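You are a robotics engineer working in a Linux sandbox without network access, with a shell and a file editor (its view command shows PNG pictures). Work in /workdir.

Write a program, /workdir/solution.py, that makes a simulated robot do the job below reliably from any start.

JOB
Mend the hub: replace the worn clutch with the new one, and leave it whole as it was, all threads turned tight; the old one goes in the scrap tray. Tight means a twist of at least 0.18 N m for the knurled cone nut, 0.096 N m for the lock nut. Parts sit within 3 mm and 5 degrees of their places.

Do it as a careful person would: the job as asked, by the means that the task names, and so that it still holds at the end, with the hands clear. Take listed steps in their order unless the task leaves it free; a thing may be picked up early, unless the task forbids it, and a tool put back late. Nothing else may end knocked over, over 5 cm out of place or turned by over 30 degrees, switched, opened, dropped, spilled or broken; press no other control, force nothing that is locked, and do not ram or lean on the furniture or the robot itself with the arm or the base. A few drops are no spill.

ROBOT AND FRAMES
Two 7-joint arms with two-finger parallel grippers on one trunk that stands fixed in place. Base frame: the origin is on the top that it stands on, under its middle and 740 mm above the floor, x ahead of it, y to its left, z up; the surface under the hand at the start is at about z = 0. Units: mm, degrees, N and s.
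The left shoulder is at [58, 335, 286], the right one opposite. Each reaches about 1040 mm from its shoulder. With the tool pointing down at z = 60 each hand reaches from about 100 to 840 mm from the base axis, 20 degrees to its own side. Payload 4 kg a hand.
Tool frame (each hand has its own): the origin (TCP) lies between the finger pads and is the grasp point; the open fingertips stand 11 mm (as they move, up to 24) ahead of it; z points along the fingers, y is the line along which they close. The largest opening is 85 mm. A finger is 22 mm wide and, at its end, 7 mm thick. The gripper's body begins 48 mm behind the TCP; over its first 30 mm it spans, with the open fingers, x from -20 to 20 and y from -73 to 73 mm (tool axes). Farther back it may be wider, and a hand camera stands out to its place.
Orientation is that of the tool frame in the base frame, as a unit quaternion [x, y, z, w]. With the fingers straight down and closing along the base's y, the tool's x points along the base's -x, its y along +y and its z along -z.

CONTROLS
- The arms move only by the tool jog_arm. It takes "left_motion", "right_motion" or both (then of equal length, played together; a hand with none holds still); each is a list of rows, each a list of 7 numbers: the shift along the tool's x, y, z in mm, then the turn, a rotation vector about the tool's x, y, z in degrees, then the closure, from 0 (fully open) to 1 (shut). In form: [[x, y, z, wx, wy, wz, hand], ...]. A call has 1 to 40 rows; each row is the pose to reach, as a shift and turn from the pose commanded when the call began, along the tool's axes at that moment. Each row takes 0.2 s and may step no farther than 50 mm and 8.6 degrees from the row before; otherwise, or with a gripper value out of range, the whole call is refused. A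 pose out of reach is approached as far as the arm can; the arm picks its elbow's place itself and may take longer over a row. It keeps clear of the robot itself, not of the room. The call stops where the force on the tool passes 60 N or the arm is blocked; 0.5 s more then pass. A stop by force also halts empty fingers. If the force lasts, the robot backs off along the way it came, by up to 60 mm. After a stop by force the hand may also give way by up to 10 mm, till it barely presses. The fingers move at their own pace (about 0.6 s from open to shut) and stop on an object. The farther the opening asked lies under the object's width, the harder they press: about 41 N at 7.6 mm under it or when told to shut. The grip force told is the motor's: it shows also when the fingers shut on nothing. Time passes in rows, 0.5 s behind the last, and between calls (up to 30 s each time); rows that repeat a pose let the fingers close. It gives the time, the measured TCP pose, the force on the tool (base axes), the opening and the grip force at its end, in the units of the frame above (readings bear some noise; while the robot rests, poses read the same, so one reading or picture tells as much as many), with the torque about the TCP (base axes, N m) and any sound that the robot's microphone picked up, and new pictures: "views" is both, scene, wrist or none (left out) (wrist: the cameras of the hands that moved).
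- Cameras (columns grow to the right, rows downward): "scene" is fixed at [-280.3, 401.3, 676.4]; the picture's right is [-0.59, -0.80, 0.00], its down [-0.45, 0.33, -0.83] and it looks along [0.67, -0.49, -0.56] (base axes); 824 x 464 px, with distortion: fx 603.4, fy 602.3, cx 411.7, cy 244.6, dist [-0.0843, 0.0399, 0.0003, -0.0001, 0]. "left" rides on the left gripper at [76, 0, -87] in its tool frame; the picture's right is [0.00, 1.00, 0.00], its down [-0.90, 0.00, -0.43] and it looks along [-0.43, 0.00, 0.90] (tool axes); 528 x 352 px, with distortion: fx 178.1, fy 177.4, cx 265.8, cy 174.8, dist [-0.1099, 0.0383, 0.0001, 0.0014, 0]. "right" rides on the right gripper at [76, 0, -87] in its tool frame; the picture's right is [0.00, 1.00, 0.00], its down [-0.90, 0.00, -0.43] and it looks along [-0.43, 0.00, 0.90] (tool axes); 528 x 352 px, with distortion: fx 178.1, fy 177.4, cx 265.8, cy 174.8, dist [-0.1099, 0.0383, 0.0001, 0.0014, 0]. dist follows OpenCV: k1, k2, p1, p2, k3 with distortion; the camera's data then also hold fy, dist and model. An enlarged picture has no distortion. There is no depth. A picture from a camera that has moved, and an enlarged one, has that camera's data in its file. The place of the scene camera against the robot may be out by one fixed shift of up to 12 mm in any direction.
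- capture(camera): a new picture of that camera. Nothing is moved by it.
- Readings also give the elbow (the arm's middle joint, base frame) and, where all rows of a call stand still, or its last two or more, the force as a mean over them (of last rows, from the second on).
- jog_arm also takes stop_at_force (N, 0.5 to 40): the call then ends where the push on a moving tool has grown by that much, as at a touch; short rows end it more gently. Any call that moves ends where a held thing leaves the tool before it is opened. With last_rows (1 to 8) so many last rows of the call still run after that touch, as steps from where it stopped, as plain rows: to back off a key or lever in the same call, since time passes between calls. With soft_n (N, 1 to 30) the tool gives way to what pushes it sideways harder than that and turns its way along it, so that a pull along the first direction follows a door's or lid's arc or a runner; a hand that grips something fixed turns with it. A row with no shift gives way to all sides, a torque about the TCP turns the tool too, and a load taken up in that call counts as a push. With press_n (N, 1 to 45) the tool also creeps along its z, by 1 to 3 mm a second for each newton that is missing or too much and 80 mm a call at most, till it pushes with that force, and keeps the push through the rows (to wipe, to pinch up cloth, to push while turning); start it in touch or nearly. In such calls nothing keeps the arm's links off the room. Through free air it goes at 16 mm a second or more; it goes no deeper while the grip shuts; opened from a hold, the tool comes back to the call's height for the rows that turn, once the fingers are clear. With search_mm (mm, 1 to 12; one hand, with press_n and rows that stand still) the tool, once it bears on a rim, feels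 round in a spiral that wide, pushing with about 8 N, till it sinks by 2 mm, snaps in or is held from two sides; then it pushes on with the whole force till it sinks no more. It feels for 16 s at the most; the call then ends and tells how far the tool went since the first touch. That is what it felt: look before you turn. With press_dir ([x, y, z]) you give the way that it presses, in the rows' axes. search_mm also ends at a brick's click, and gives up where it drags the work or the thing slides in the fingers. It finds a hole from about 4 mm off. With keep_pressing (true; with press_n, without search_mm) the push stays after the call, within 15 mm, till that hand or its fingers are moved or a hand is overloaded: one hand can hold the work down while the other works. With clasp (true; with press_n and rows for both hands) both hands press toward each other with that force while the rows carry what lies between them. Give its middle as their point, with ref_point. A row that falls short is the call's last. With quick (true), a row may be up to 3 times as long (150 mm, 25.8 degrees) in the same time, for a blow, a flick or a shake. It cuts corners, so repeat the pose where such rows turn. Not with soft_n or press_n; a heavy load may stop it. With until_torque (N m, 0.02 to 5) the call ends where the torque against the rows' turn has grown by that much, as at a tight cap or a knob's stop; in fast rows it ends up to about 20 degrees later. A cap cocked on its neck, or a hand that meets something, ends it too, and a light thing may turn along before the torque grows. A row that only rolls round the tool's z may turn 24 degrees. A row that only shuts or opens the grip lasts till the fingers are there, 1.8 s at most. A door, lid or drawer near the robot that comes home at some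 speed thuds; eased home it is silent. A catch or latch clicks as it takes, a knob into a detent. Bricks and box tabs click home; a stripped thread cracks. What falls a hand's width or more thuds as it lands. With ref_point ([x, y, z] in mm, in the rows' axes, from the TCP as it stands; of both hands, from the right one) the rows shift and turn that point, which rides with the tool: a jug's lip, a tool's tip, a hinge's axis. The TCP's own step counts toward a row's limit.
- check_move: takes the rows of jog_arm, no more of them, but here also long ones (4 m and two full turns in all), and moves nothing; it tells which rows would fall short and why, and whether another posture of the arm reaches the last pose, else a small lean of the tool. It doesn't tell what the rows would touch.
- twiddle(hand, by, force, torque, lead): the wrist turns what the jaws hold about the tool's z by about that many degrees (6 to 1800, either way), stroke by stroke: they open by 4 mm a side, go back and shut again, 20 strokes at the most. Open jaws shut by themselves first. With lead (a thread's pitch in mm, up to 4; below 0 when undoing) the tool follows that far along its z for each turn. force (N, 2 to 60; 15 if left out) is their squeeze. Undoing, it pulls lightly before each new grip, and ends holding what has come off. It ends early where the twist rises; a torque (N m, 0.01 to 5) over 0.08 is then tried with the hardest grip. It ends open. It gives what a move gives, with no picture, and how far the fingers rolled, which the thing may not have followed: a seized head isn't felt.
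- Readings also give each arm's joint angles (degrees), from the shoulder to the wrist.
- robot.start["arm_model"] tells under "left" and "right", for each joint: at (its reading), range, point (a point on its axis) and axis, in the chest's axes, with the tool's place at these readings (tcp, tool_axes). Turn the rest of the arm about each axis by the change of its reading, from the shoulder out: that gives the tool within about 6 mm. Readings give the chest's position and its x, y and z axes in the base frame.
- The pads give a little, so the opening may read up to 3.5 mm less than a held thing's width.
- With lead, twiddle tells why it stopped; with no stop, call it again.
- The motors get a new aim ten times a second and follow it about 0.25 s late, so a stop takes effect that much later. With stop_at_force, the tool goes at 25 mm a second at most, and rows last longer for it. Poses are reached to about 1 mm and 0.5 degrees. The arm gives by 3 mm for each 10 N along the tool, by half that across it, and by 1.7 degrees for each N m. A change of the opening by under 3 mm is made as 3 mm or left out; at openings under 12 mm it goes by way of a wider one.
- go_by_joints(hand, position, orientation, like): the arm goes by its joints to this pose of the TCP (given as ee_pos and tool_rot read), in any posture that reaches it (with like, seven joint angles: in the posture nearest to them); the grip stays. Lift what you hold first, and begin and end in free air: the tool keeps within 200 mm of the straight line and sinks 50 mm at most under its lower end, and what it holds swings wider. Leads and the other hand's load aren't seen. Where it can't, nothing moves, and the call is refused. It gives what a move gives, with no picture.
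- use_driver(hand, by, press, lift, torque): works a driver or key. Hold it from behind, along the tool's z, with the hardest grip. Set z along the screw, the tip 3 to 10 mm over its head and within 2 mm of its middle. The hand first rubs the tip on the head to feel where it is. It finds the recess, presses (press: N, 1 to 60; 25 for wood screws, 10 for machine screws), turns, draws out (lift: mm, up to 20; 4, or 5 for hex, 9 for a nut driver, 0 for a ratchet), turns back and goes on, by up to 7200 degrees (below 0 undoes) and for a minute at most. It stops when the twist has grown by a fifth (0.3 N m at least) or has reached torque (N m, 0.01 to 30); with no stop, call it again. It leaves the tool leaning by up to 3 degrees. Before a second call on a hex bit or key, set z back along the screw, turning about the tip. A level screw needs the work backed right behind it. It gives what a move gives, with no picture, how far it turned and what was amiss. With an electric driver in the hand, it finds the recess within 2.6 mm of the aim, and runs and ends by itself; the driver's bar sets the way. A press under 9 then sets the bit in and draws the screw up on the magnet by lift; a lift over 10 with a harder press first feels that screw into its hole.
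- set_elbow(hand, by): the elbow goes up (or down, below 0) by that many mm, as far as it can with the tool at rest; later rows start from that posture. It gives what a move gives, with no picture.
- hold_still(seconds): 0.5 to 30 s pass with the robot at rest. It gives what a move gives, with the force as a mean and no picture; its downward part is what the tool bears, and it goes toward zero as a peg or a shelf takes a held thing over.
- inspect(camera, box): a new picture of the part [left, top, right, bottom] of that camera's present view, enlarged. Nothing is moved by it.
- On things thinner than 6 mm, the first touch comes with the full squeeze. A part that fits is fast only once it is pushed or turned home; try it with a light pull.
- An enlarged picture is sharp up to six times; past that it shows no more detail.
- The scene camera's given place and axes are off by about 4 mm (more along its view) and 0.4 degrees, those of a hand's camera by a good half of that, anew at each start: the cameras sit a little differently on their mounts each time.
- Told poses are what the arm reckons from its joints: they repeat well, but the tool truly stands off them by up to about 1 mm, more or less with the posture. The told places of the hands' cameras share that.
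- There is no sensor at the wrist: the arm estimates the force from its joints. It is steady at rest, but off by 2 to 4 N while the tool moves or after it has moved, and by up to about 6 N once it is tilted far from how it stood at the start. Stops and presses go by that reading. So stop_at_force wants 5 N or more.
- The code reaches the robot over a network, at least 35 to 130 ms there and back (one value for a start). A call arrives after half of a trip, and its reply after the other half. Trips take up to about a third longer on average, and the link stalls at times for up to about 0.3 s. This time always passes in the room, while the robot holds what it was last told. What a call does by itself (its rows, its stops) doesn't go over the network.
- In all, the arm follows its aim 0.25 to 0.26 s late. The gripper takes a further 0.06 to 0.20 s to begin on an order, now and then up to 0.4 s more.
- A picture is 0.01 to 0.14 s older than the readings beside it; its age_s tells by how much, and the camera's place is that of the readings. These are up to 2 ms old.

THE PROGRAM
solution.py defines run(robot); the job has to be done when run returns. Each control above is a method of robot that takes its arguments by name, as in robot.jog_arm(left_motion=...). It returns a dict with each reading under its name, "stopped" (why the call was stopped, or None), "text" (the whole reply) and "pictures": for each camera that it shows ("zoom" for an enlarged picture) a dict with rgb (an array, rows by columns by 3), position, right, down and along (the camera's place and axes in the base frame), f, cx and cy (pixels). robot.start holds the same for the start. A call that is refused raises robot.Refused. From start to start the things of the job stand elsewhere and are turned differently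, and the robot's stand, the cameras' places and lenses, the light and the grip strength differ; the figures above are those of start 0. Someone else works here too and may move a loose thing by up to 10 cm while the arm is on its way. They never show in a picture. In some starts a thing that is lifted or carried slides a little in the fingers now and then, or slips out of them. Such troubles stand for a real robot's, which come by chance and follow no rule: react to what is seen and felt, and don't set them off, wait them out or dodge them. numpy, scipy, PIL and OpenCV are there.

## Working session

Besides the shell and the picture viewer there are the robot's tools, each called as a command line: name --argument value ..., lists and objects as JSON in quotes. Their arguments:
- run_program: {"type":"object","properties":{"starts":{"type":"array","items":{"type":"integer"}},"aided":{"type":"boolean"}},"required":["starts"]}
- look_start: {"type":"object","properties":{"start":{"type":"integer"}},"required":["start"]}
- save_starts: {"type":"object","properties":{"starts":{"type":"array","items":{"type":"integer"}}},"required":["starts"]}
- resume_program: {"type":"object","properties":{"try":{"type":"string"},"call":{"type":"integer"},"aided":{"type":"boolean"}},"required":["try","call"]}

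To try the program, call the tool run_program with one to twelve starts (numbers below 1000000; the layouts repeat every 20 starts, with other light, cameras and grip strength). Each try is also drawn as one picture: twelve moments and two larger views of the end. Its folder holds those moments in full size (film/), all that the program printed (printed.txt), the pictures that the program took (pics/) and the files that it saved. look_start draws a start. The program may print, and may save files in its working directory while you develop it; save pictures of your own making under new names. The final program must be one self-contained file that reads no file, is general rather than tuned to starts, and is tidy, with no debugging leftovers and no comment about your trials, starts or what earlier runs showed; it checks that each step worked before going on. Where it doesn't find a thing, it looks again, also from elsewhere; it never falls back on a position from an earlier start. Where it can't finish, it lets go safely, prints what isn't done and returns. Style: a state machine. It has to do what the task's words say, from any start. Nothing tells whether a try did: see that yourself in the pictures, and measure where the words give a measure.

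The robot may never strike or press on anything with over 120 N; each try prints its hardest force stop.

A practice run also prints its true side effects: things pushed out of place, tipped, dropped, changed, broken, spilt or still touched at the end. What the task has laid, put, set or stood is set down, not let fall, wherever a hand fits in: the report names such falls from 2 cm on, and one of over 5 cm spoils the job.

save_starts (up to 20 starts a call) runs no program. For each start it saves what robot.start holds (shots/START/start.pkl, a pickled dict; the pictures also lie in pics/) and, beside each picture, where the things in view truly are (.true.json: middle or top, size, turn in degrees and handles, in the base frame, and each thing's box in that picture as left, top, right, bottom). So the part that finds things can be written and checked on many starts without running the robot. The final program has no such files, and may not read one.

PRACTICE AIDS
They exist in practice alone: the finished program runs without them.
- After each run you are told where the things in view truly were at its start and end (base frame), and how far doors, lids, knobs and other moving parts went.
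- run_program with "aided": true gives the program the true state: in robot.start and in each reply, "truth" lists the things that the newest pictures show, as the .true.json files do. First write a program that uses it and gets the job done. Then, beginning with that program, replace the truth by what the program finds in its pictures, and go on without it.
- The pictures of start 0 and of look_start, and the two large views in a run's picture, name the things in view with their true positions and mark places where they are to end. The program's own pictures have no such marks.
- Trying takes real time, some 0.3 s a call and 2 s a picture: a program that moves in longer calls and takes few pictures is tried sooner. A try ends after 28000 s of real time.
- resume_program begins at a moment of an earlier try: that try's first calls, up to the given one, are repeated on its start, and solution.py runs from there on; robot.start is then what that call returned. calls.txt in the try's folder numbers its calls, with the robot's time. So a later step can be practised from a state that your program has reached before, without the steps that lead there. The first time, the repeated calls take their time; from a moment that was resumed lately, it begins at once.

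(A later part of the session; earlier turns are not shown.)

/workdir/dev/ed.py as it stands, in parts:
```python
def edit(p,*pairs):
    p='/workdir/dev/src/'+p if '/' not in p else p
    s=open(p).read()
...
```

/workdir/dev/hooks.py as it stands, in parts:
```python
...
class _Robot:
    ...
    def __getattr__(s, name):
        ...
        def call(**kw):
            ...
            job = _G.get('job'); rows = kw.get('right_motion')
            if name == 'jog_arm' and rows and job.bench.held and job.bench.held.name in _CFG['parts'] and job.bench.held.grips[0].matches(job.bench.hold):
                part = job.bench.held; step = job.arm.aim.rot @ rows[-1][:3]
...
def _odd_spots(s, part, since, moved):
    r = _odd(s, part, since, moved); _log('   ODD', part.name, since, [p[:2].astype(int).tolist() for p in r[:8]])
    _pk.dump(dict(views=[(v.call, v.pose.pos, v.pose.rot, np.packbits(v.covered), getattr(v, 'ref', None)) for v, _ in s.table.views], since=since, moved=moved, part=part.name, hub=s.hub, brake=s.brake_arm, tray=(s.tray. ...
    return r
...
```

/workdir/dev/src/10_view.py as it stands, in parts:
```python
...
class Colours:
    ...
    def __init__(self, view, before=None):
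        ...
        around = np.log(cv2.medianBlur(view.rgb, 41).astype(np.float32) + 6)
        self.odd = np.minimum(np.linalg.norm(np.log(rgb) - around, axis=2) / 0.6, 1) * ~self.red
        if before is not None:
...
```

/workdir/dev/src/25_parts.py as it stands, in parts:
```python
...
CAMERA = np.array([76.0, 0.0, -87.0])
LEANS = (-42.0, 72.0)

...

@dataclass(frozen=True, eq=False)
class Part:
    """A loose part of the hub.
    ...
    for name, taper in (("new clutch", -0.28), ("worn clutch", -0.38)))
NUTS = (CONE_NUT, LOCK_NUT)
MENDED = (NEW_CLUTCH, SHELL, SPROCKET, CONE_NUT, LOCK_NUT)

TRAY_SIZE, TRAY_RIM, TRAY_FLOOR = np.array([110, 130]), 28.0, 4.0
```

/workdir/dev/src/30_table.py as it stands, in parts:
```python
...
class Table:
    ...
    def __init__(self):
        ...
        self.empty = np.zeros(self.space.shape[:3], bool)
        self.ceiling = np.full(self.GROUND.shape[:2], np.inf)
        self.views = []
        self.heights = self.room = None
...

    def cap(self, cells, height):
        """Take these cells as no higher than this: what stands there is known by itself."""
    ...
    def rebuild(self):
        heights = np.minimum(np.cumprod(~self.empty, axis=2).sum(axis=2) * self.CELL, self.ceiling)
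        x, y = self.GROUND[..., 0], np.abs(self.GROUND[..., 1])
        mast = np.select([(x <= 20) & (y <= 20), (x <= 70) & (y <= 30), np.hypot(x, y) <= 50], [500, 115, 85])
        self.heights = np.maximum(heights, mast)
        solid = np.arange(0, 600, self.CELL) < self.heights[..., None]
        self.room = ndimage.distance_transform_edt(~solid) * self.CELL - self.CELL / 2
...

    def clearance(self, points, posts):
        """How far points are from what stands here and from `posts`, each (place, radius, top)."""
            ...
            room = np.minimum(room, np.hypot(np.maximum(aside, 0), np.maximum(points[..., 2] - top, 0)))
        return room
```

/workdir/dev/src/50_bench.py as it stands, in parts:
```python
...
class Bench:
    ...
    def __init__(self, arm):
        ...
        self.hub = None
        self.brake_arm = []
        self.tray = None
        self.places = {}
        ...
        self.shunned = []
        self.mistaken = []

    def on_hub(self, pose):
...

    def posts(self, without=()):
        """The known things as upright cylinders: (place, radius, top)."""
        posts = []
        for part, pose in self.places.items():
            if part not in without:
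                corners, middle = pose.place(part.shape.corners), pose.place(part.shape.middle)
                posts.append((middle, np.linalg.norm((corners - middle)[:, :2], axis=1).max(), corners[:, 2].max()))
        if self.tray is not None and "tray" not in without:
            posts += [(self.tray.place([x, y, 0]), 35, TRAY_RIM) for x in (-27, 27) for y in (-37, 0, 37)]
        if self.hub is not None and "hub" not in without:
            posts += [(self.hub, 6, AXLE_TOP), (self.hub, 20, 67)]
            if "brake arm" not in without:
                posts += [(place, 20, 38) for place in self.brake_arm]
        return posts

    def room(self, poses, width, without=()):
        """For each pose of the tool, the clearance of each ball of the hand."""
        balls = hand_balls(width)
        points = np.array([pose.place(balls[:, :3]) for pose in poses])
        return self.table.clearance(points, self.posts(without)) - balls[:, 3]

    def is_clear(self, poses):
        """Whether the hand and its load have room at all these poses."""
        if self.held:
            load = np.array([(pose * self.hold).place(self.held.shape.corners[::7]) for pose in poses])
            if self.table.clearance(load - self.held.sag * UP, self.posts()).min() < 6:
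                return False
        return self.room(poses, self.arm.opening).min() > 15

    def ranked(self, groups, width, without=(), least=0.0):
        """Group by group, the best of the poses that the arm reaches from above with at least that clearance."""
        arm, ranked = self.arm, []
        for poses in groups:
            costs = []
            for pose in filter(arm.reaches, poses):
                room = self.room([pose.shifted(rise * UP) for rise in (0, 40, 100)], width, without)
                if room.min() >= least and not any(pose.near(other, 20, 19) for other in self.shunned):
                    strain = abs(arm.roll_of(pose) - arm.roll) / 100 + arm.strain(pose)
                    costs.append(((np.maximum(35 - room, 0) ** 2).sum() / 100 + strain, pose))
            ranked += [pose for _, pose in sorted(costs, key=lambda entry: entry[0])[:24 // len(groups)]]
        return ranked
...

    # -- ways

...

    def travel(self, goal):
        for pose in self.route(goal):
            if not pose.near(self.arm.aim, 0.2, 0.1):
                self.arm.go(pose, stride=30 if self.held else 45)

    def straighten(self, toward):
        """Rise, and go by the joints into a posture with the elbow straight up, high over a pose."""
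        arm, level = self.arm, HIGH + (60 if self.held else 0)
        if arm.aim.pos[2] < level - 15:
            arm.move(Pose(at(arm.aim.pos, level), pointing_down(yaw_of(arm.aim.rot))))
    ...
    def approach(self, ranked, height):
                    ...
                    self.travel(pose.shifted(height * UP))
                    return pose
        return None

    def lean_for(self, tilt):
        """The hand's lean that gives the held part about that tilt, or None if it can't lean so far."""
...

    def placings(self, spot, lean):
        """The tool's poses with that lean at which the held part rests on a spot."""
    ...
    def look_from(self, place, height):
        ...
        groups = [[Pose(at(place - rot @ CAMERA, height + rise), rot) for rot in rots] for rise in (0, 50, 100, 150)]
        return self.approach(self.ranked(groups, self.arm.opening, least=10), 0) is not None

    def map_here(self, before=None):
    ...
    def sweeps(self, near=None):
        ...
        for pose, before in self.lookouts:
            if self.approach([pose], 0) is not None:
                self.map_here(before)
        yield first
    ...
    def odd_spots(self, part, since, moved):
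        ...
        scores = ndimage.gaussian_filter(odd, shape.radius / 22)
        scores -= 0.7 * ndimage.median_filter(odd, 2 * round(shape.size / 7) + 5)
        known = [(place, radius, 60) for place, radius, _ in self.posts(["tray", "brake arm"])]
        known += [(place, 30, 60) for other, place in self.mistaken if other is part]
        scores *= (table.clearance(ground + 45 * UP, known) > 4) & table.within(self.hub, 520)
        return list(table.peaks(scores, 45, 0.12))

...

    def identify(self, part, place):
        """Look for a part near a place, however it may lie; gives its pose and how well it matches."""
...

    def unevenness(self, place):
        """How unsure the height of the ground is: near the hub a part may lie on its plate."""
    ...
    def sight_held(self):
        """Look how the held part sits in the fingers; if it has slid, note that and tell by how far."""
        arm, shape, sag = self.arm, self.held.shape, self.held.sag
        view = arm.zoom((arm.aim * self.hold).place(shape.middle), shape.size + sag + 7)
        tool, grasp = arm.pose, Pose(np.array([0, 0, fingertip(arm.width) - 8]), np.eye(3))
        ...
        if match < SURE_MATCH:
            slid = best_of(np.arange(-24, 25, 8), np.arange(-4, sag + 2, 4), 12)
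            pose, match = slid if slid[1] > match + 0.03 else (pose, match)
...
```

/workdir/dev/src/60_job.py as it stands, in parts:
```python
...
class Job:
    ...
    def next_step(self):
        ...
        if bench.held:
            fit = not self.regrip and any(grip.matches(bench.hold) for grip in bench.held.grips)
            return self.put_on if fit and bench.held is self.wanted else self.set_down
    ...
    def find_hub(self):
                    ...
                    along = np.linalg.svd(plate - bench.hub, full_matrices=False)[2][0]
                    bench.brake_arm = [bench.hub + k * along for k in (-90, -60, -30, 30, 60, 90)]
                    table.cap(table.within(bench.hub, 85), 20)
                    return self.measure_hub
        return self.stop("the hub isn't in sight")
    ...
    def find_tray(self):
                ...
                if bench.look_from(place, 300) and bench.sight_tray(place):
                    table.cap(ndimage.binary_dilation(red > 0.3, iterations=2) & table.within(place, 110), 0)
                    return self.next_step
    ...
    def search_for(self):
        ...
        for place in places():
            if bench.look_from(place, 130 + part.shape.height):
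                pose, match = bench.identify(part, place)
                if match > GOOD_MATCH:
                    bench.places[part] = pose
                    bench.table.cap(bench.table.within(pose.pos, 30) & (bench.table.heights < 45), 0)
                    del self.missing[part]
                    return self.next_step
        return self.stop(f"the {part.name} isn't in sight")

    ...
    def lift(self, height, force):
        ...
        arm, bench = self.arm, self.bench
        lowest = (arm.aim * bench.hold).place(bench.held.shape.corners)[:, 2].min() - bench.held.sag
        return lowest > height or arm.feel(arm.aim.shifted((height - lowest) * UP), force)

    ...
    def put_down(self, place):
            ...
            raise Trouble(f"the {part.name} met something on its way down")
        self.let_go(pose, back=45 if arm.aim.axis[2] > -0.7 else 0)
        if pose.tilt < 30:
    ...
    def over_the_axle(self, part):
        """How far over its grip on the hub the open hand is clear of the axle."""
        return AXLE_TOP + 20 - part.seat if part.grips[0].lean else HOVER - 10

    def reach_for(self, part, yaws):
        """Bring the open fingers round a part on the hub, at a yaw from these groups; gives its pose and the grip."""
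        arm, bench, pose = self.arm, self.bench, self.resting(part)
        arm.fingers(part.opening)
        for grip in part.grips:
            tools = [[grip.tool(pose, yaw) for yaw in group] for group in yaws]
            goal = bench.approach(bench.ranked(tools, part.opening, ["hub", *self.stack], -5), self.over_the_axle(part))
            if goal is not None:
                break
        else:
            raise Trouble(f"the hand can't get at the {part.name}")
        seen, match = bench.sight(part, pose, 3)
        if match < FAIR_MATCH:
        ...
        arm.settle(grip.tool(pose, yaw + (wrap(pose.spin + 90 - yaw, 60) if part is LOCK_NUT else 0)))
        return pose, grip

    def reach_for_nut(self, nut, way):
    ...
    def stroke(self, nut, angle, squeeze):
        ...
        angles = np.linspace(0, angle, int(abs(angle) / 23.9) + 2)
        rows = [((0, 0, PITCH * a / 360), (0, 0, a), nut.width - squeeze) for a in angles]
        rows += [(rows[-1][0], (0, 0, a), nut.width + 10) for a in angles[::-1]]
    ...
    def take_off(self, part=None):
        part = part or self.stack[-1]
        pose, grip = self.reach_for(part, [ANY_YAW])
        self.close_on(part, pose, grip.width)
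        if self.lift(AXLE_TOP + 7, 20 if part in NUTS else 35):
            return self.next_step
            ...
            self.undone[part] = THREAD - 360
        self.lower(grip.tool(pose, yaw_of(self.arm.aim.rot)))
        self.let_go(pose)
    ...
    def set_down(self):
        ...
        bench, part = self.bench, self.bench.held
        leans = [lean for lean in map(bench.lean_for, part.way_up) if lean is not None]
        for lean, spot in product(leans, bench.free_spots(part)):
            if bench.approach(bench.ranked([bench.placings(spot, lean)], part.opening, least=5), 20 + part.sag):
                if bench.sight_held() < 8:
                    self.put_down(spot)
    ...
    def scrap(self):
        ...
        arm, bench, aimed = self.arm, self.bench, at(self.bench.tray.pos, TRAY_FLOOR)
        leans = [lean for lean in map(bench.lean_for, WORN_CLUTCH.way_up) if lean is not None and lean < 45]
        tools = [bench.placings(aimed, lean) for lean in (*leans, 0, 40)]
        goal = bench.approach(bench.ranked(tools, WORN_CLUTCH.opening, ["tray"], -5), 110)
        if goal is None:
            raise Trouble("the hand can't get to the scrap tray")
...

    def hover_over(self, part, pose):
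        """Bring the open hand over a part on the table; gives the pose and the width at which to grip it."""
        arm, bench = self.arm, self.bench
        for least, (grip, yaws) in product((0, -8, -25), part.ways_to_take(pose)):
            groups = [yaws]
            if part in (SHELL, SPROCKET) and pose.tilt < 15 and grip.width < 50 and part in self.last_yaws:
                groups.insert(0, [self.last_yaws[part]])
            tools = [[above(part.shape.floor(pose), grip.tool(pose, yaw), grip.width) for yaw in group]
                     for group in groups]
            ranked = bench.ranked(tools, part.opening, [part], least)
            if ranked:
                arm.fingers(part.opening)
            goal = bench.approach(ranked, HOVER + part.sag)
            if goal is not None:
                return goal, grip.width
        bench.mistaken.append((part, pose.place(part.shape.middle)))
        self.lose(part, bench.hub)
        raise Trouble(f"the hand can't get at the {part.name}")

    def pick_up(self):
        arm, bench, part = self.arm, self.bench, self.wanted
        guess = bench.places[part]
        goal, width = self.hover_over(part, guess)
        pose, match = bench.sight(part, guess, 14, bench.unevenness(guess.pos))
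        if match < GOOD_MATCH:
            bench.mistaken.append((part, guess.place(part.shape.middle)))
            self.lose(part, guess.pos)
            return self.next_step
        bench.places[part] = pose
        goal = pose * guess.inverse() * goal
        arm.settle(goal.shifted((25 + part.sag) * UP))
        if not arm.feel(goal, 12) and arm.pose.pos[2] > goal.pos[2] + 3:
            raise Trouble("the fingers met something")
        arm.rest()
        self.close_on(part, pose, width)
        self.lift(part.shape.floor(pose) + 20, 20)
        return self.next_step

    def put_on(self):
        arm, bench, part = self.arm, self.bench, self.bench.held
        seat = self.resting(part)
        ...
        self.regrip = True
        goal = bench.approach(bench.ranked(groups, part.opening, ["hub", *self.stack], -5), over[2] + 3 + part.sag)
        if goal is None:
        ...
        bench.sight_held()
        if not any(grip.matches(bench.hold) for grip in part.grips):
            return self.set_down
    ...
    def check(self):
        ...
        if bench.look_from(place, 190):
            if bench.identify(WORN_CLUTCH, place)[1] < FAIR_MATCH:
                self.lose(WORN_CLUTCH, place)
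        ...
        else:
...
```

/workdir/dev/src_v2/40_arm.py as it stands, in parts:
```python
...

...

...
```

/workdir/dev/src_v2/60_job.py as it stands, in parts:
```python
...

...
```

```bash
cd /workdir && cat > /tmp/e3.py <<'E'
import sys; sys.path.insert(0,'/workdir/dev')
from ed import *
edit('25_parts.py',("LEANS = (-42.0, 72.0)","LEAN_BACK, LEAN_ON, LEAN_FAR = -32.0, 45.0, 72.0"))
between('25_parts.py','@dataclass(frozen=True, eq=False)\nclass Part:','NUTS = (','''def pinch(width, height, lean):
    """A grip with the fingertips, for a part that is only to be put down again."""
    return Grip(width, height, lean, (0, 0, fingertip(width) - 8))


@dataclass(frozen=True, eq=False)
class Part:
    """A loose part of the hub.

    seat: the height of its foot in the hub. grip: how it is held to go on or come off.
    waists: the width and height at which it can be pinched when upright, on its side, and upside down.
    tilts: those at which it may come to rest on a table.
    """
    name: str
    shape: Shape
    seat: float
    grip: Grip
    waists: tuple
    tilts: tuple

    @property
    def opening(self):
        return min(2 * self.shape.radius + 17, FULL_OPENING)

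    def ways_to_take(self, pose):
        """Grips with their yaws: that for the hub, those that help it up, then those that only move it."""
        waist, length = self.waists[round(pose.tilt / 90)], self.shape.height
        if pose.on_end:
            yaws = pose.spin + 90 + np.arange(0, 360, 360 / (self.shape.sides or 36))
            ways = [(self.grip, yaws)] if pose.tilt < 90 else []
            return ways + [(pinch(*waist, lean), yaws) for lean in (LEAN_BACK, LEAN_ON, 0)]
        ahead, back = bearing(pose.axis), bearing(-pose.axis)
        ways = [(pinch(*waist, LEAN_BACK), [ahead]), (pinch(*waist, LEAN_ON), [back]), (pinch(*waist, 0), [ahead, back])]
        if pose.tilt < 60:
            return [(replace(self.grip, lean=pose.tilt), [back]), (replace(self.grip, lean=LEAN_BACK), [ahead])] + ways
        return ways + [(pinch(length, length / 2, lean), [ahead + 90, back + 90]) for lean in (0, LEAN_BACK, LEAN_ON)]

    def leans_to_rest(self, hold):
        """The hand's leans at which it may be let go from this hold, the most upright first.

        It rights itself from a small tilt. A disc can't lie on its side, so it is stood on its rim to topple.
        """
        if abs(hold.axis[1]) > 0.7:
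            return [0.0]
        standing, leans = np.degrees(np.arctan2(hold.axis[0], -hold.axis[2])), []
        for tilt, most in ((0, LEAN_ON), (90, LEAN_ON) if 90 in self.tilts else (60, LEAN_FAR), (180, LEAN_ON)):
            leans += [np.clip(lean, LEAN_BACK, most) for lean in (wrap(standing - tilt), wrap(standing + tilt))
                      if LEAN_BACK - 22 < lean < most + 22]
        return list(dict.fromkeys(np.round(leans, 3))) or [0.0]


AXLE_TOP = 154.0
AXLE = Shape([Section(0, AXLE_TOP - 1.5, 4.5), Section(AXLE_TOP - 1.5, AXLE_TOP, 4.5, taper=-1)])
PITCH = 1.0
THREAD = 6 * 360.0

LOCK_NUT = Part(
    "lock nut", Shape([Section(0, 10, 9.5, sides=6)], [Section(0, 10, 5.0)]),
    seat=140, grip=Grip(18.9, 25.8), waists=((18.9, 5), (20.5, 5), (18.9, 5)), tilts=(0, 90))
CONE_NUT = Part(
    "cone nut", Shape([Section(0, 1.3, 9.25), Section(1.3, 12, 12.6)], [Section(0, 12, 5.0)]),
    seat=128, grip=Grip(24.8, 25.8), waists=3 * ((24.8, 6),), tilts=(0, 90, 180))
SPROCKET = Part(
    "sprocket", Shape([Section(0, 15, 12.75), Section(15, 18.5, 21), Section(18.5, 21.5, 38.6, sides=18),
                       Section(21.5, 31.6, 17.5)], [Section(0, 31.6, 5.5)]),
    seat=96, grip=Grip(34.9, 46.5), waists=3 * ((75.5, 20),), tilts=(0, 36, 180))
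SHELL = Part(
    "shell", Shape([Section(0, 6, 22.5), Section(6, 9, 30.5), Section(9, 61, 21.5), Section(61, 64, 30.5),
                    Section(64, 73.6, 22.5)],
                   [Section(0, 58, 18.5), Section(58, 72.5, 13.5), Section(72.5, 73.6, 13.5, taper=1)]),
    seat=37, grip=Grip(44.9, 87.5), waists=((60.5, 62.5), (43.2, 31), (60.5, 7.5)), tilts=(0, 90, 180))
# The axle is too long for the hand to reach a clutch from straight above, so the hand leans.
NEW_CLUTCH, WORN_CLUTCH = (Part(
    name, Shape([Section(0, 13, 16.3), Section(13, 24, 16.3, taper=taper)], [Section(0, 24, 5.5)]),
    seat=67, grip=Grip(31.6, 10, lean=35, point=(-4.5, 0, 19)), waists=3 * ((31.6, 7),), tilts=(0, 90, 107, 180))
    for name, taper in (("new clutch", -0.28), ("worn clutch", -0.38)))
''')
edit('30_table.py',
("""        self.ceiling = np.full(self.GROUND.shape[:2], np.inf)
""","""        x, y = self.GROUND[..., 0], np.abs(self.GROUND[..., 1])
        mast = np.select([(x <= 20) & (y <= 20), (x <= 70) & (y <= 30), np.hypot(x, y) <= 50], [500.0, 115.0, 85.0])
        self.lowest, self.highest = mast, np.full(mast.shape, np.inf)
"""))
between('30_table.py','    def cap(self','        solid = ','''    def bound(self, cells, lowest=0.0, highest=np.inf):
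        """Overrule the pictures on how high these cells are."""
        self.lowest[cells] = np.maximum(self.lowest[cells], lowest)
        self.highest[cells] = np.minimum(self.highest[cells], highest)
        self.rebuild()

    def rebuild(self):
        carved = np.cumprod(~self.empty, axis=2).sum(axis=2) * self.CELL
        self.heights = np.maximum(np.minimum(carved, self.highest), self.lowest)
''')
between('30_table.py','    def clearance(self','        return room','''    def clearance(self, points, posts=(), slack=0.0):
        """How far points are from `posts`, each (x, y, radius, top), and from the map's things less `slack`."""
        cells = (points - [self.XS[0], self.YS[0], 0]) / self.CELL
        room = ndimage.map_coordinates(self.room, np.moveaxis(cells, -1, 0), order=1, mode="nearest") + slack
        if len(posts):
            posts, points = np.array(posts), points[..., None, :]
            aside = np.linalg.norm(points[..., :2] - posts[:, :2], axis=-1) - posts[:, 2]
            room = np.minimum(room, np.hypot(aside.clip(0), (points[..., 2] - posts[:, 3]).clip(0)).min(axis=-1))
''')
edit('40_arm.py',
("    def reaches(self, pose):",'''    def elbow(self, pose):
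        swing, pitch = self.joints(pose)[:2]
        return self.shoulder + turn(swing * UP) @ turn([0, pitch, 0]) @ (UPPER_ARM * UP)

    def forearm(self, pose):
        """Points from the elbow toward the wrist."""
        return np.linspace(self.elbow(pose), pose.place([0, 0, -HAND]), 4, endpoint=False)

    def reaches(self, pose):'''),
("    def swing(self, goal, joints):",'''    def raise_elbow(self):
        """Long moves let the elbow sink aside, toward the things on the table."""
        sunk = self.elbow(self.aim)[2] - self.read("elbow")[2]
        if sunk > 50:
            self.reading = self.robot.set_elbow(hand=self.side, by=float(sunk - 10))

    def swing(self, goal, joints):'''))
B='50_bench.py'
edit(B,("        self.brake_arm = []\n",""),("        self.mistaken = []\n",""))
between(B,'    def posts(self','    # -- ways','''    def posts(self, without=()):
        """The known things as upright cylinders: (x, y, radius, top)."""
        posts = []
        for part, pose in self.places.items():
            if part not in without:
                corners, middle = pose.place(part.shape.corners), pose.place(part.shape.middle)
                posts.append((*middle[:2], np.linalg.norm((corners - middle)[:, :2], axis=1).max(), corners[:, 2].max()))
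        if self.tray is not None:
            posts += [(x, y, 5, TRAY_RIM) for x, y, _ in self.tray.place(TRAY_WALL)]
        if self.hub is not None and "hub" not in without:
            posts += [(*self.hub[:2], 6, AXLE_TOP), (*self.hub[:2], 20, NEW_CLUTCH.seat)]
        return posts

    def room(self, poses, width, without=(), slack=0.0):
        """For each pose of the tool, the clearance of each ball of the hand and the forearm."""
        balls = hand_balls(width)
        points = np.array([np.vstack([pose.place(balls[:, :3]), self.arm.forearm(pose)]) for pose in poses])
        return self.table.clearance(points, self.posts(without), slack) - np.append(balls[:, 3], 4 * [60])

    def is_clear(self, poses):
        """Whether the hand and its load have room at all these poses."""
        if self.held:
            load = np.array([(pose * self.hold).place(self.held.shape.corners[::7]) for pose in poses])
            if self.table.clearance(load, self.posts()).min() < 9:
                return False
        return self.room(poses, self.arm.opening).min() > 15

    def ranked(self, groups, width, without=(), least=0.0, slack=0.0):
        """Group by group, the best of the poses that the arm reaches from above with at least that clearance."""
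        arm, ranked = self.arm, []
        for poses in groups:
            costs = []
            for pose in filter(arm.reaches, poses):
                room = self.room([pose.shifted(rise * UP) for rise in (0, 40, 100)], width, without, slack)
                if room.min() >= least and not any(pose.near(other, 20, 19) for other in self.shunned):
                    strain = abs(arm.roll_of(pose) - arm.roll) / 100 + arm.strain(pose)
                    costs.append(((np.maximum(35 + slack - room, 0) ** 2).sum() / 100 + strain, pose))
            ranked += [pose for _, pose in sorted(costs, key=lambda entry: entry[0])[:24 // len(groups)]]
        return ranked

    def free_spots(self, part):
        """Bare places near the hub, in easy reach, with room for the hand on all sides; the best first."""
        table, ground = self.table, self.table.GROUND
        room = np.minimum(table.clearance(ground, self.posts()), table.clearance(ground + 120 * UP) - 30)
        room -= part.shape.radius
        reach = np.linalg.norm(ground[..., :2] - self.arm.shoulder[:2], axis=-1)
        scores = np.minimum(room, 72) - 0.12 * np.linalg.norm(ground - self.hub, axis=-1)
        usable = (room > 15) & (reach > 300) & (reach < 600) & (ground[..., 0] > 100) & (np.abs(ground[..., 1]) < 340)
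        return list(table.peaks(np.where(usable & ~self.in_tray(ground), scores, -999), 60, -999))[:6]

''')
between(B,'    def travel(self','    def straighten(self','''    def travel(self, goal):
        arm = self.arm
        for corner in self.route(goal):
            if not corner.near(arm.aim, 0.2, 0.1):
                for pose in arm.way(arm.aim, corner, 600, 120):
                    arm.go(pose, stride=30 if self.held else 45)
                    arm.raise_elbow()

''')
between(B,'    def lean_for(self','    def placings(self','')
edit(B,('''        return self.approach(self.ranked(groups, self.arm.opening, least=10), 0) is not None
''','''        return self.try_for(self.ranked(groups, self.arm.opening, least=10))

    def try_for(self, ranked):
        """Go to one of these poses to look; it does no harm to fall short in free air."""
        try:
            return self.approach(ranked, 0) is not None
        except Trouble:
            if self.arm.reading["stopped"]:
                raise
            return False
'''),
("            if self.approach([pose], 0) is not None:\n","            if self.try_for([pose]):\n"),
("""        known = [(place, radius, 60) for place, radius, _ in self.posts(["tray", "brake arm"])]
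        known += [(place, 30, 60) for other, place in self.mistaken if other is part]
        scores *= (table.clearance(ground + 45 * UP, known) > 4) & table.within(self.hub, 520)
""","""        known = [(x, y, radius, 60) for x, y, radius, _ in self.posts()]
        scores *= (table.clearance(ground + 55 * UP, known) > 4) & table.within(self.hub, 520)
"""),
("        arm, shape, sag = self.arm, self.held.shape, self.held.sag\n","        arm, shape = self.arm, self.held.shape\n"),
("shape.size + sag + 7)","1.3 * shape.size + 9)"),("np.arange(-4, sag + 2, 4)","np.arange(-4, 0.2 * shape.height + 7, 4)"))
between(B,'    def identify(self','    def unevenness(self','''    def identify(self, part, place, tilts):
        """Look for a part near a place, lying at any of these tilts; gives its pose and how well it matches."""
        shape, fits = part.shape, []
        place = at(place, TRAY_FLOOR if self.in_tray(place) else 0)
        reach = max(25, 0.8 * shape.size)
        view = self.arm.zoom(place + shape.middle, shape.size + reach + 3)
        for tilt in tilts:
            poses = [shape.resting(place, turn(way * UP) @ turn([0, tilt, 0])) for way in ANY_YAW]
            guesses = spins(shape, poses[0]) if poses[0].on_end else poses
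            fits.append(self.fit_part(view, part, guesses, reach, self.unevenness(place)))
        return max(fits, key=lambda fit: fit[1])

    def find_at(self, part, place, tilts):
        """A part's pose near a place, or None. A doubtful match has to hold from a second side."""
        if not self.look_from(place, 130 + part.shape.height):
            return None
        pose, match = self.identify(part, place, tilts)
        if GOOD_MATCH < match < SURE_MATCH:
            sides = (at(pose.pos, 0) + 100 * heading(self.arm.azimuth(pose.pos) + way) for way in (180, 90, 270, 0))
            if any(self.look_from(side, 130 + part.shape.height) for side in sides):
                pose, match = self.sight(part, pose, 2)
        return pose if match > GOOD_MATCH else None

''')
edit('25_parts.py',("TRAY_SIZE, TRAY_RIM, TRAY_FLOOR = np.array([110, 130]), 28.0, 4.0\n","""TRAY_SIZE, TRAY_RIM, TRAY_FLOOR = np.array([110, 130]), 28.0, 4.0
TRAY_WALL = [(*(TRAY_SIZE / 2 * (x, y)), 0) for x, y in product(np.linspace(-1, 1, 9), repeat=2) if 1 in (abs(x), abs(y))]
"""))
J='60_job.py'
s=open('/workdir/dev/src/'+J).read().replace('nut.width','nut.grip.width'); open('/workdir/dev/src/'+J,'w').write(s)
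edit(J,("any(grip.matches(bench.hold) for grip in bench.held.grips)","bench.held.grip.matches(bench.hold)"),
("""                    bench.brake_arm = [bench.hub + k * along for k in (-90, -60, -30, 30, 60, 90)]
                    table.cap(table.within(bench.hub, 85), 20)
""","""                    brake_arm = np.any([table.within(bench.hub + k * along, 20) for k in range(-90, 91, 15)], axis=0)
                    table.bound(table.within(bench.hub, 85), highest=20)
                    table.bound(brake_arm, lowest=40)
"""),
("table.cap(ndimage.binary_dilation(red > 0.3, iterations=2) & table.within(place, 110), 0)","table.bound(ndimage.binary_dilation(red > 0.3, iterations=2) & table.within(place, 110), highest=0)"),
("""            if bench.look_from(place, 130 + part.shape.height):
                pose, match = bench.identify(part, place)
                if match > GOOD_MATCH:
                    bench.places[part] = pose
                    bench.table.cap(bench.table.within(pose.pos, 30) & (bench.table.heights < 45), 0)
                    del self.missing[part]
                    return self.next_step
""","""            pose = bench.find_at(part, place, (0,) if near is None else part.tilts)
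            if pose is not None:
                bench.places[part] = pose
                bench.table.bound(bench.table.within(pose.pos, 30) & (bench.table.heights < 45), highest=0)
                del self.missing[part]
                return self.next_step
"""),
("[:, 2].min() - bench.held.sag\n","[:, 2].min()\n"),
("back=45 if arm.aim.axis[2] > -0.7 else 0)","back=45 if arm.aim.axis[2] > -0.6 else 0)"),
("if part.grips[0].lean else","if part.grip.lean else"),
("""        pose, grip = self.reach_for(part, [ANY_YAW])
        self.close_on(part, pose, grip.width)
        if self.lift(AXLE_TOP + 7,""","""        pose = self.reach_for(part, [ANY_YAW])
        self.close_on(part, pose, part.grip.width)
        if self.lift(AXLE_TOP + 14,"""),
("self.lower(grip.tool(pose,","self.lower(part.grip.tool(pose,"),
("""        leans = [lean for lean in map(bench.lean_for, part.way_up) if lean is not None]
        for lean, spot in product(leans, bench.free_spots(part)):
            if bench.approach(bench.ranked([bench.placings(spot, lean)], part.opening, least=5), 20 + part.sag):
""","""        for lean, spot in product(part.leans_to_rest(bench.hold), bench.free_spots(part)):
            if bench.approach(bench.ranked([bench.placings(spot, lean)], part.opening, least=5), 30):
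"""),
("""        leans = [lean for lean in map(bench.lean_for, WORN_CLUTCH.way_up) if lean is not None and lean < 45]
        tools = [bench.placings(aimed, lean) for lean in (*leans, 0, 40)]
        goal = bench.approach(bench.ranked(tools, WORN_CLUTCH.opening, ["tray"], -5), 110)
""","""        tools = [bench.placings(aimed, lean) for lean in (*WORN_CLUTCH.leans_to_rest(bench.hold), 0, 35)]
        goal = bench.approach(bench.ranked(tools, WORN_CLUTCH.opening, least=-3, slack=5), 110)
"""),
("""["hub", *self.stack], -5), over[2] + 3 + part.sag)""","""["hub", *self.stack], slack=5), over[2] + 10)"""),
("if not any(grip.matches(bench.hold) for grip in part.grips):","if not part.grip.matches(bench.hold):"),
("bench.identify(WORN_CLUTCH, place)[1]","bench.identify(WORN_CLUTCH, place, WORN_CLUTCH.tilts)[1]"),
("self.lift(AXLE_TOP + 7 if distance(arm.aim.pos, bench.hub) < 40 else 35, 35)","self.lift(AXLE_TOP + 14 if distance(arm.aim.pos, bench.hub) < 40 else 40, 35)"))
between(J,'    def reach_for(self','        seen, match = bench.sight(part, pose, 3)','''    def reach_for(self, part, yaws):
        """Bring the open fingers round a part on the hub, at a yaw from these groups; gives the part's pose."""
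        arm, bench, grip, pose = self.arm, self.bench, part.grip, self.resting(part)
        arm.fingers(part.opening)
        tools = [[grip.tool(pose, yaw) for yaw in group] for group in yaws]
        goal = bench.approach(bench.ranked(tools, part.opening, ["hub", *self.stack], slack=5), self.over_the_axle(part))
        if goal is None:
            raise Trouble(f"the hand can't get at the {part.name}")
''')
edit(J,("        return pose, grip\n","        return pose\n"))
between(J,'    def hover_over(self','    def put_on(self','''    def hover_over(self, part, pose):
        """Bring the open hand over a part on the table; gives the pose and the width at which to grip it."""
        arm, bench = self.arm, self.bench
        for slack, (grip, yaws) in product((0, 10, 25), part.ways_to_take(pose)):
            groups = [yaws]
            if part in (SHELL, SPROCKET) and grip is part.grip and part in self.last_yaws:
                groups.insert(0, [self.last_yaws[part]])
            tools = [[above(part.shape.floor(pose), grip.tool(pose, yaw), grip.width) for yaw in group]
                     for group in groups]
            opening = min(grip.width + 18, FULL_OPENING)
            ranked = bench.ranked(tools, opening, [part], -slack / 8, slack)
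            if ranked:
                arm.fingers(opening)
            goal = bench.approach(ranked, HOVER)
            if goal is not None:
                return goal, grip.width
        return None, None

    def pick_up(self, part=None):
        arm, bench, part = self.arm, self.bench, part or self.wanted
        guess = bench.places[part]
        goal, width = self.hover_over(part, guess)
        if goal is None:
            return self.make_room(part)
        pose, match = bench.sight(part, guess, 14, bench.unevenness(guess.pos))
        if match < GOOD_MATCH:
            self.lose(part, guess.pos)
            return self.next_step
        bench.places[part] = pose
        goal = pose * guess.inverse() * goal
        if not arm.feel(goal.shifted(25 * UP), 12):
            raise Trouble("the hand met something")
        arm.settle(goal.shifted(25 * UP))
        if not arm.feel(goal, 12) and arm.pose.pos[2] > goal.pos[2] + 3:
            raise Trouble("the fingers met something")
        arm.rest()
        self.close_on(part, pose, width)
        self.lift(part.shape.floor(pose) + 25, 20)
        return self.next_step

    def make_room(self, part):
        """Take away the nearest loose part that may keep the hand from the wanted one."""
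        places = self.bench.places
        gaps = {other: distance(pose.pos, places[part].pos) - other.shape.size
                for other, pose in places.items() if other is not part and other not in self.stack}
        if part is not self.wanted or min(gaps.values(), default=np.inf) > 90:
            raise Trouble(f"the hand can't get at the {part.name}")
        return self.pick_up(min(gaps, key=gaps.get))

''')
edit('/workdir/dev/hooks.py',("job.bench.held.grips[0].matches","job.bench.held.grip.matches"),("brake=s.brake_arm, ","bounds=(s.table.lowest, s.table.highest), "))
edit('/workdir/dev/t_odd.py',("b.brake_arm=d['brake']; ",""),("t.cap(t.within(b.hub,85),20); t.cap(b.in_tray(t.GROUND,20),0)","t.bound(t.within(b.hub,85),highest=20); t.bound(b.in_tray(t.GROUND,20),highest=0)"),
("    tr=d['truth']","    if 'bounds' in d: t.lowest,t.highest=d['bounds']; t.rebuild()\n    tr=d['truth']"))
E
python3 /tmp/e3.py && dev/build.sh && python3 dev/t_odd.py runs/020_start*/odd43.pkl && python3 dev/t_odd2.py runs/020_start{24,29}/odd43.pkl
```

```text
1641 solution.py
020_start24/odd43.pkl new clutch 0 7 truth [  3. 120.  12.] rank 7 of 78 off 3
020_start26/odd43.pkl new clutch 0 7 truth [368. 107.  12.] rank 0 of 70 off 7
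020_start29/odd43.pkl new clutch 0 7 truth [223. -26.  12.] rank 2 of 82 off 9
020_start31/odd43.pkl new clutch 0 7 truth [166. -62.  12.] rank 0 of 67 off 4
```

View /workdir/pics/a.png

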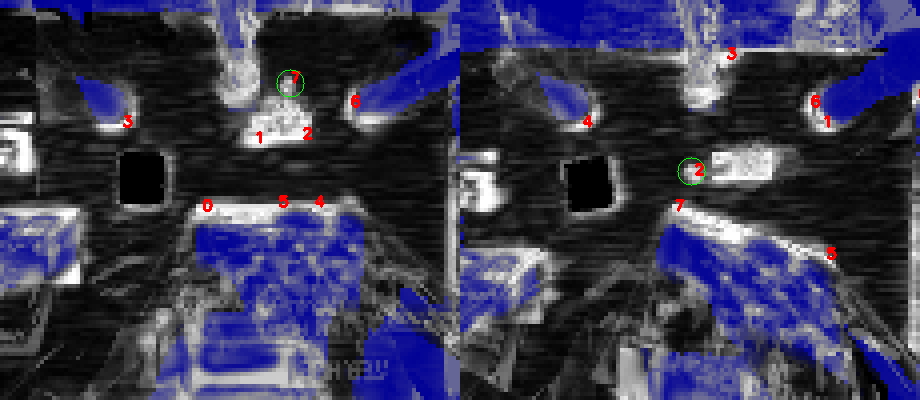

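```bash
cd /workdir && cat > /tmp/e4.py <<'E'
import sys; sys.path.insert(0,'/workdir/dev')
from ed import *
edit('50_bench.py',("""        scores -= 0.7 * ndimage.median_filter(odd, 2 * round(shape.size / 7) + 5)
""","""        ring = cv2.morphologyEx(np.pad(disc((shape.size + 14) / table.CELL), 1), cv2.MORPH_GRADIENT, disc(1))
        scores -= 0.7 * ndimage.percentile_filter(odd, 75, footprint=ring)
"""))
edit('10_view.py',("/ 0.6, 1) * ~self.red","/ 0.6, 1) * ~(self.red | self.blue)"))
E
python3 /tmp/e4.py; python3 dev/t_odd.py runs/0{16,20}_start*/odd43.pkl runs/016_start26/odd{109,347,393}.pkl runs/016_start31/odd{110,233,286}.pkl runs/016_start33/odd{274,331}.pkl runs/016_start37/odd248.pkl $(ls runs/020_start{26,31,29}/odd*.pkl | grep -v odd43.pkl) | sed -E 's/truth.*\]//' | paste - - 
python3 - <<'E'
import pickle,glob,collections,numpy as np
D=collections.defaultdict(list)
for f in glob.glob('/workdir/runs/0[12][0-9]_start*/rec.pkl'):
    if int(f.split('/')[-2][:3])<16: continue
    for r in pickle.load(open(f,'rb')):
        if r['kind']=='hub' and r['state'] not in('measure_hub','find_hub'):
            t=r['truth']; on=bool(t) and np.hypot(*(np.array(t['centre'][:2])-r['pos'][:2]))<6
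            D[r['part'],on].append(round(r['match'],2))
for k,v in sorted(D.items()): print(k,len(v),min(v),max(v))
E
```

```text
016_start26/odd43.pkl new clutch 0 7  rank 0 of 55 off 7	016_start31/odd43.pkl new clutch 0 7  rank 0 of 47 off 4
016_start33/odd43.pkl new clutch 0 7  rank 0 of 52 off 6	016_start37/odd43.pkl new clutch 0 7  rank 0 of 53 off 10
020_start24/odd43.pkl new clutch 0 7  rank 2 of 54 off 12	020_start26/odd43.pkl new clutch 0 7  rank 0 of 54 off 7
020_start29/odd43.pkl new clutch 0 7  rank 0 of 58 off 9	020_start31/odd43.pkl new clutch 0 7  rank 0 of 44 off 4
016_start26/odd109.pkl lock nut 7 11  rank 0 of 50 off 10	016_start26/odd347.pkl shell 11 15  rank 0 of 21 off 28
016_start26/odd393.pkl shell 11 19  rank 1 of 16 off 28	016_start31/odd110.pkl lock nut 7 11  rank 0 of 59 off 11
016_start31/odd233.pkl shell 11 15  rank 0 of 25 off 9	016_start31/odd286.pkl worn clutch 15 19  rank 0 of 29 off 9
016_start33/odd274.pkl shell 7 11  rank 0 of 20 off 13	016_start33/odd331.pkl shell 11 15  rank 0 of 27 off 31
016_start37/odd248.pkl worn clutch 7 11  rank 2 of 32 off 13	020_start26/odd175.pkl sprocket 7 11  rank 0 of 2 off 4
020_start26/odd289.pkl new clutch 11 15  rank 0 of 6 off 10	020_start26/odd372.pkl new clutch 15 19  rank 0 of 7 off 8
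020_start26/odd441.pkl new clutch 19 23  rank 0 of 6 off 8	020_start26/odd482.pkl new clutch 23 27  rank 0 of 33 off 10
020_start26/odd538.pkl new clutch 27 33  rank 0 of 40 off 10	020_start29/odd186.pkl sprocket 7 11  rank 0 of 1 off 14
020_start29/odd346.pkl sprocket 11 15  rank 0 of 1 off 11	020_start31/odd175.pkl sprocket 7 11  rank 0 of 3 off 6
020_start31/odd366.pkl sprocket 11 15  rank 0 of 1 off 4	020_start31/odd449.pkl cone nut 15 19  rank 0 of 2 off 2
('cone nut', np.True_) 23 0.29 0.39
('lock nut', np.True_) 25 0.84 0.94
('new clutch', np.False_) 1 0.26 0.26
('new clutch', np.True_) 5 0.31 0.36
('shell', np.False_) 2 0.11 0.19
('shell', np.True_) 14 0.52 0.74
('sprocket', np.False_) 2 0.11 0.13
('sprocket', np.True_) 11 0.57 0.61
('worn clutch', np.True_) 8 0.58 0.67
```

```bash
cd /workdir && wc -l dev/src/*.py && cat dev/build.sh
```

```text
  117 dev/src/00_head.py
  109 dev/src/10_view.py
  207 dev/src/20_fit.py
  129 dev/src/25_parts.py
   66 dev/src/30_table.py
  222 dev/src/40_arm.py
  302 dev/src/50_bench.py
  490 dev/src/60_job.py
 1642 total
#!/bin/bash
# build.sh            -> clean solution.py ; build.sh dev ["python to set _CFG"] -> with hooks
cd /workdir; cat dev/src/*.py > solution.py
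[ "$1" = dev ] && python3 - "$2" >> solution.py <<'P'
import sys; print(open('dev/hooks.py').read().replace('#CFG', sys.argv[1]))
P
python3 -c "import ast;ast.parse(open('solution.py').read())"; python3 -m pyflakes solution.py 2>/dev/null; wc -l solution.py
```

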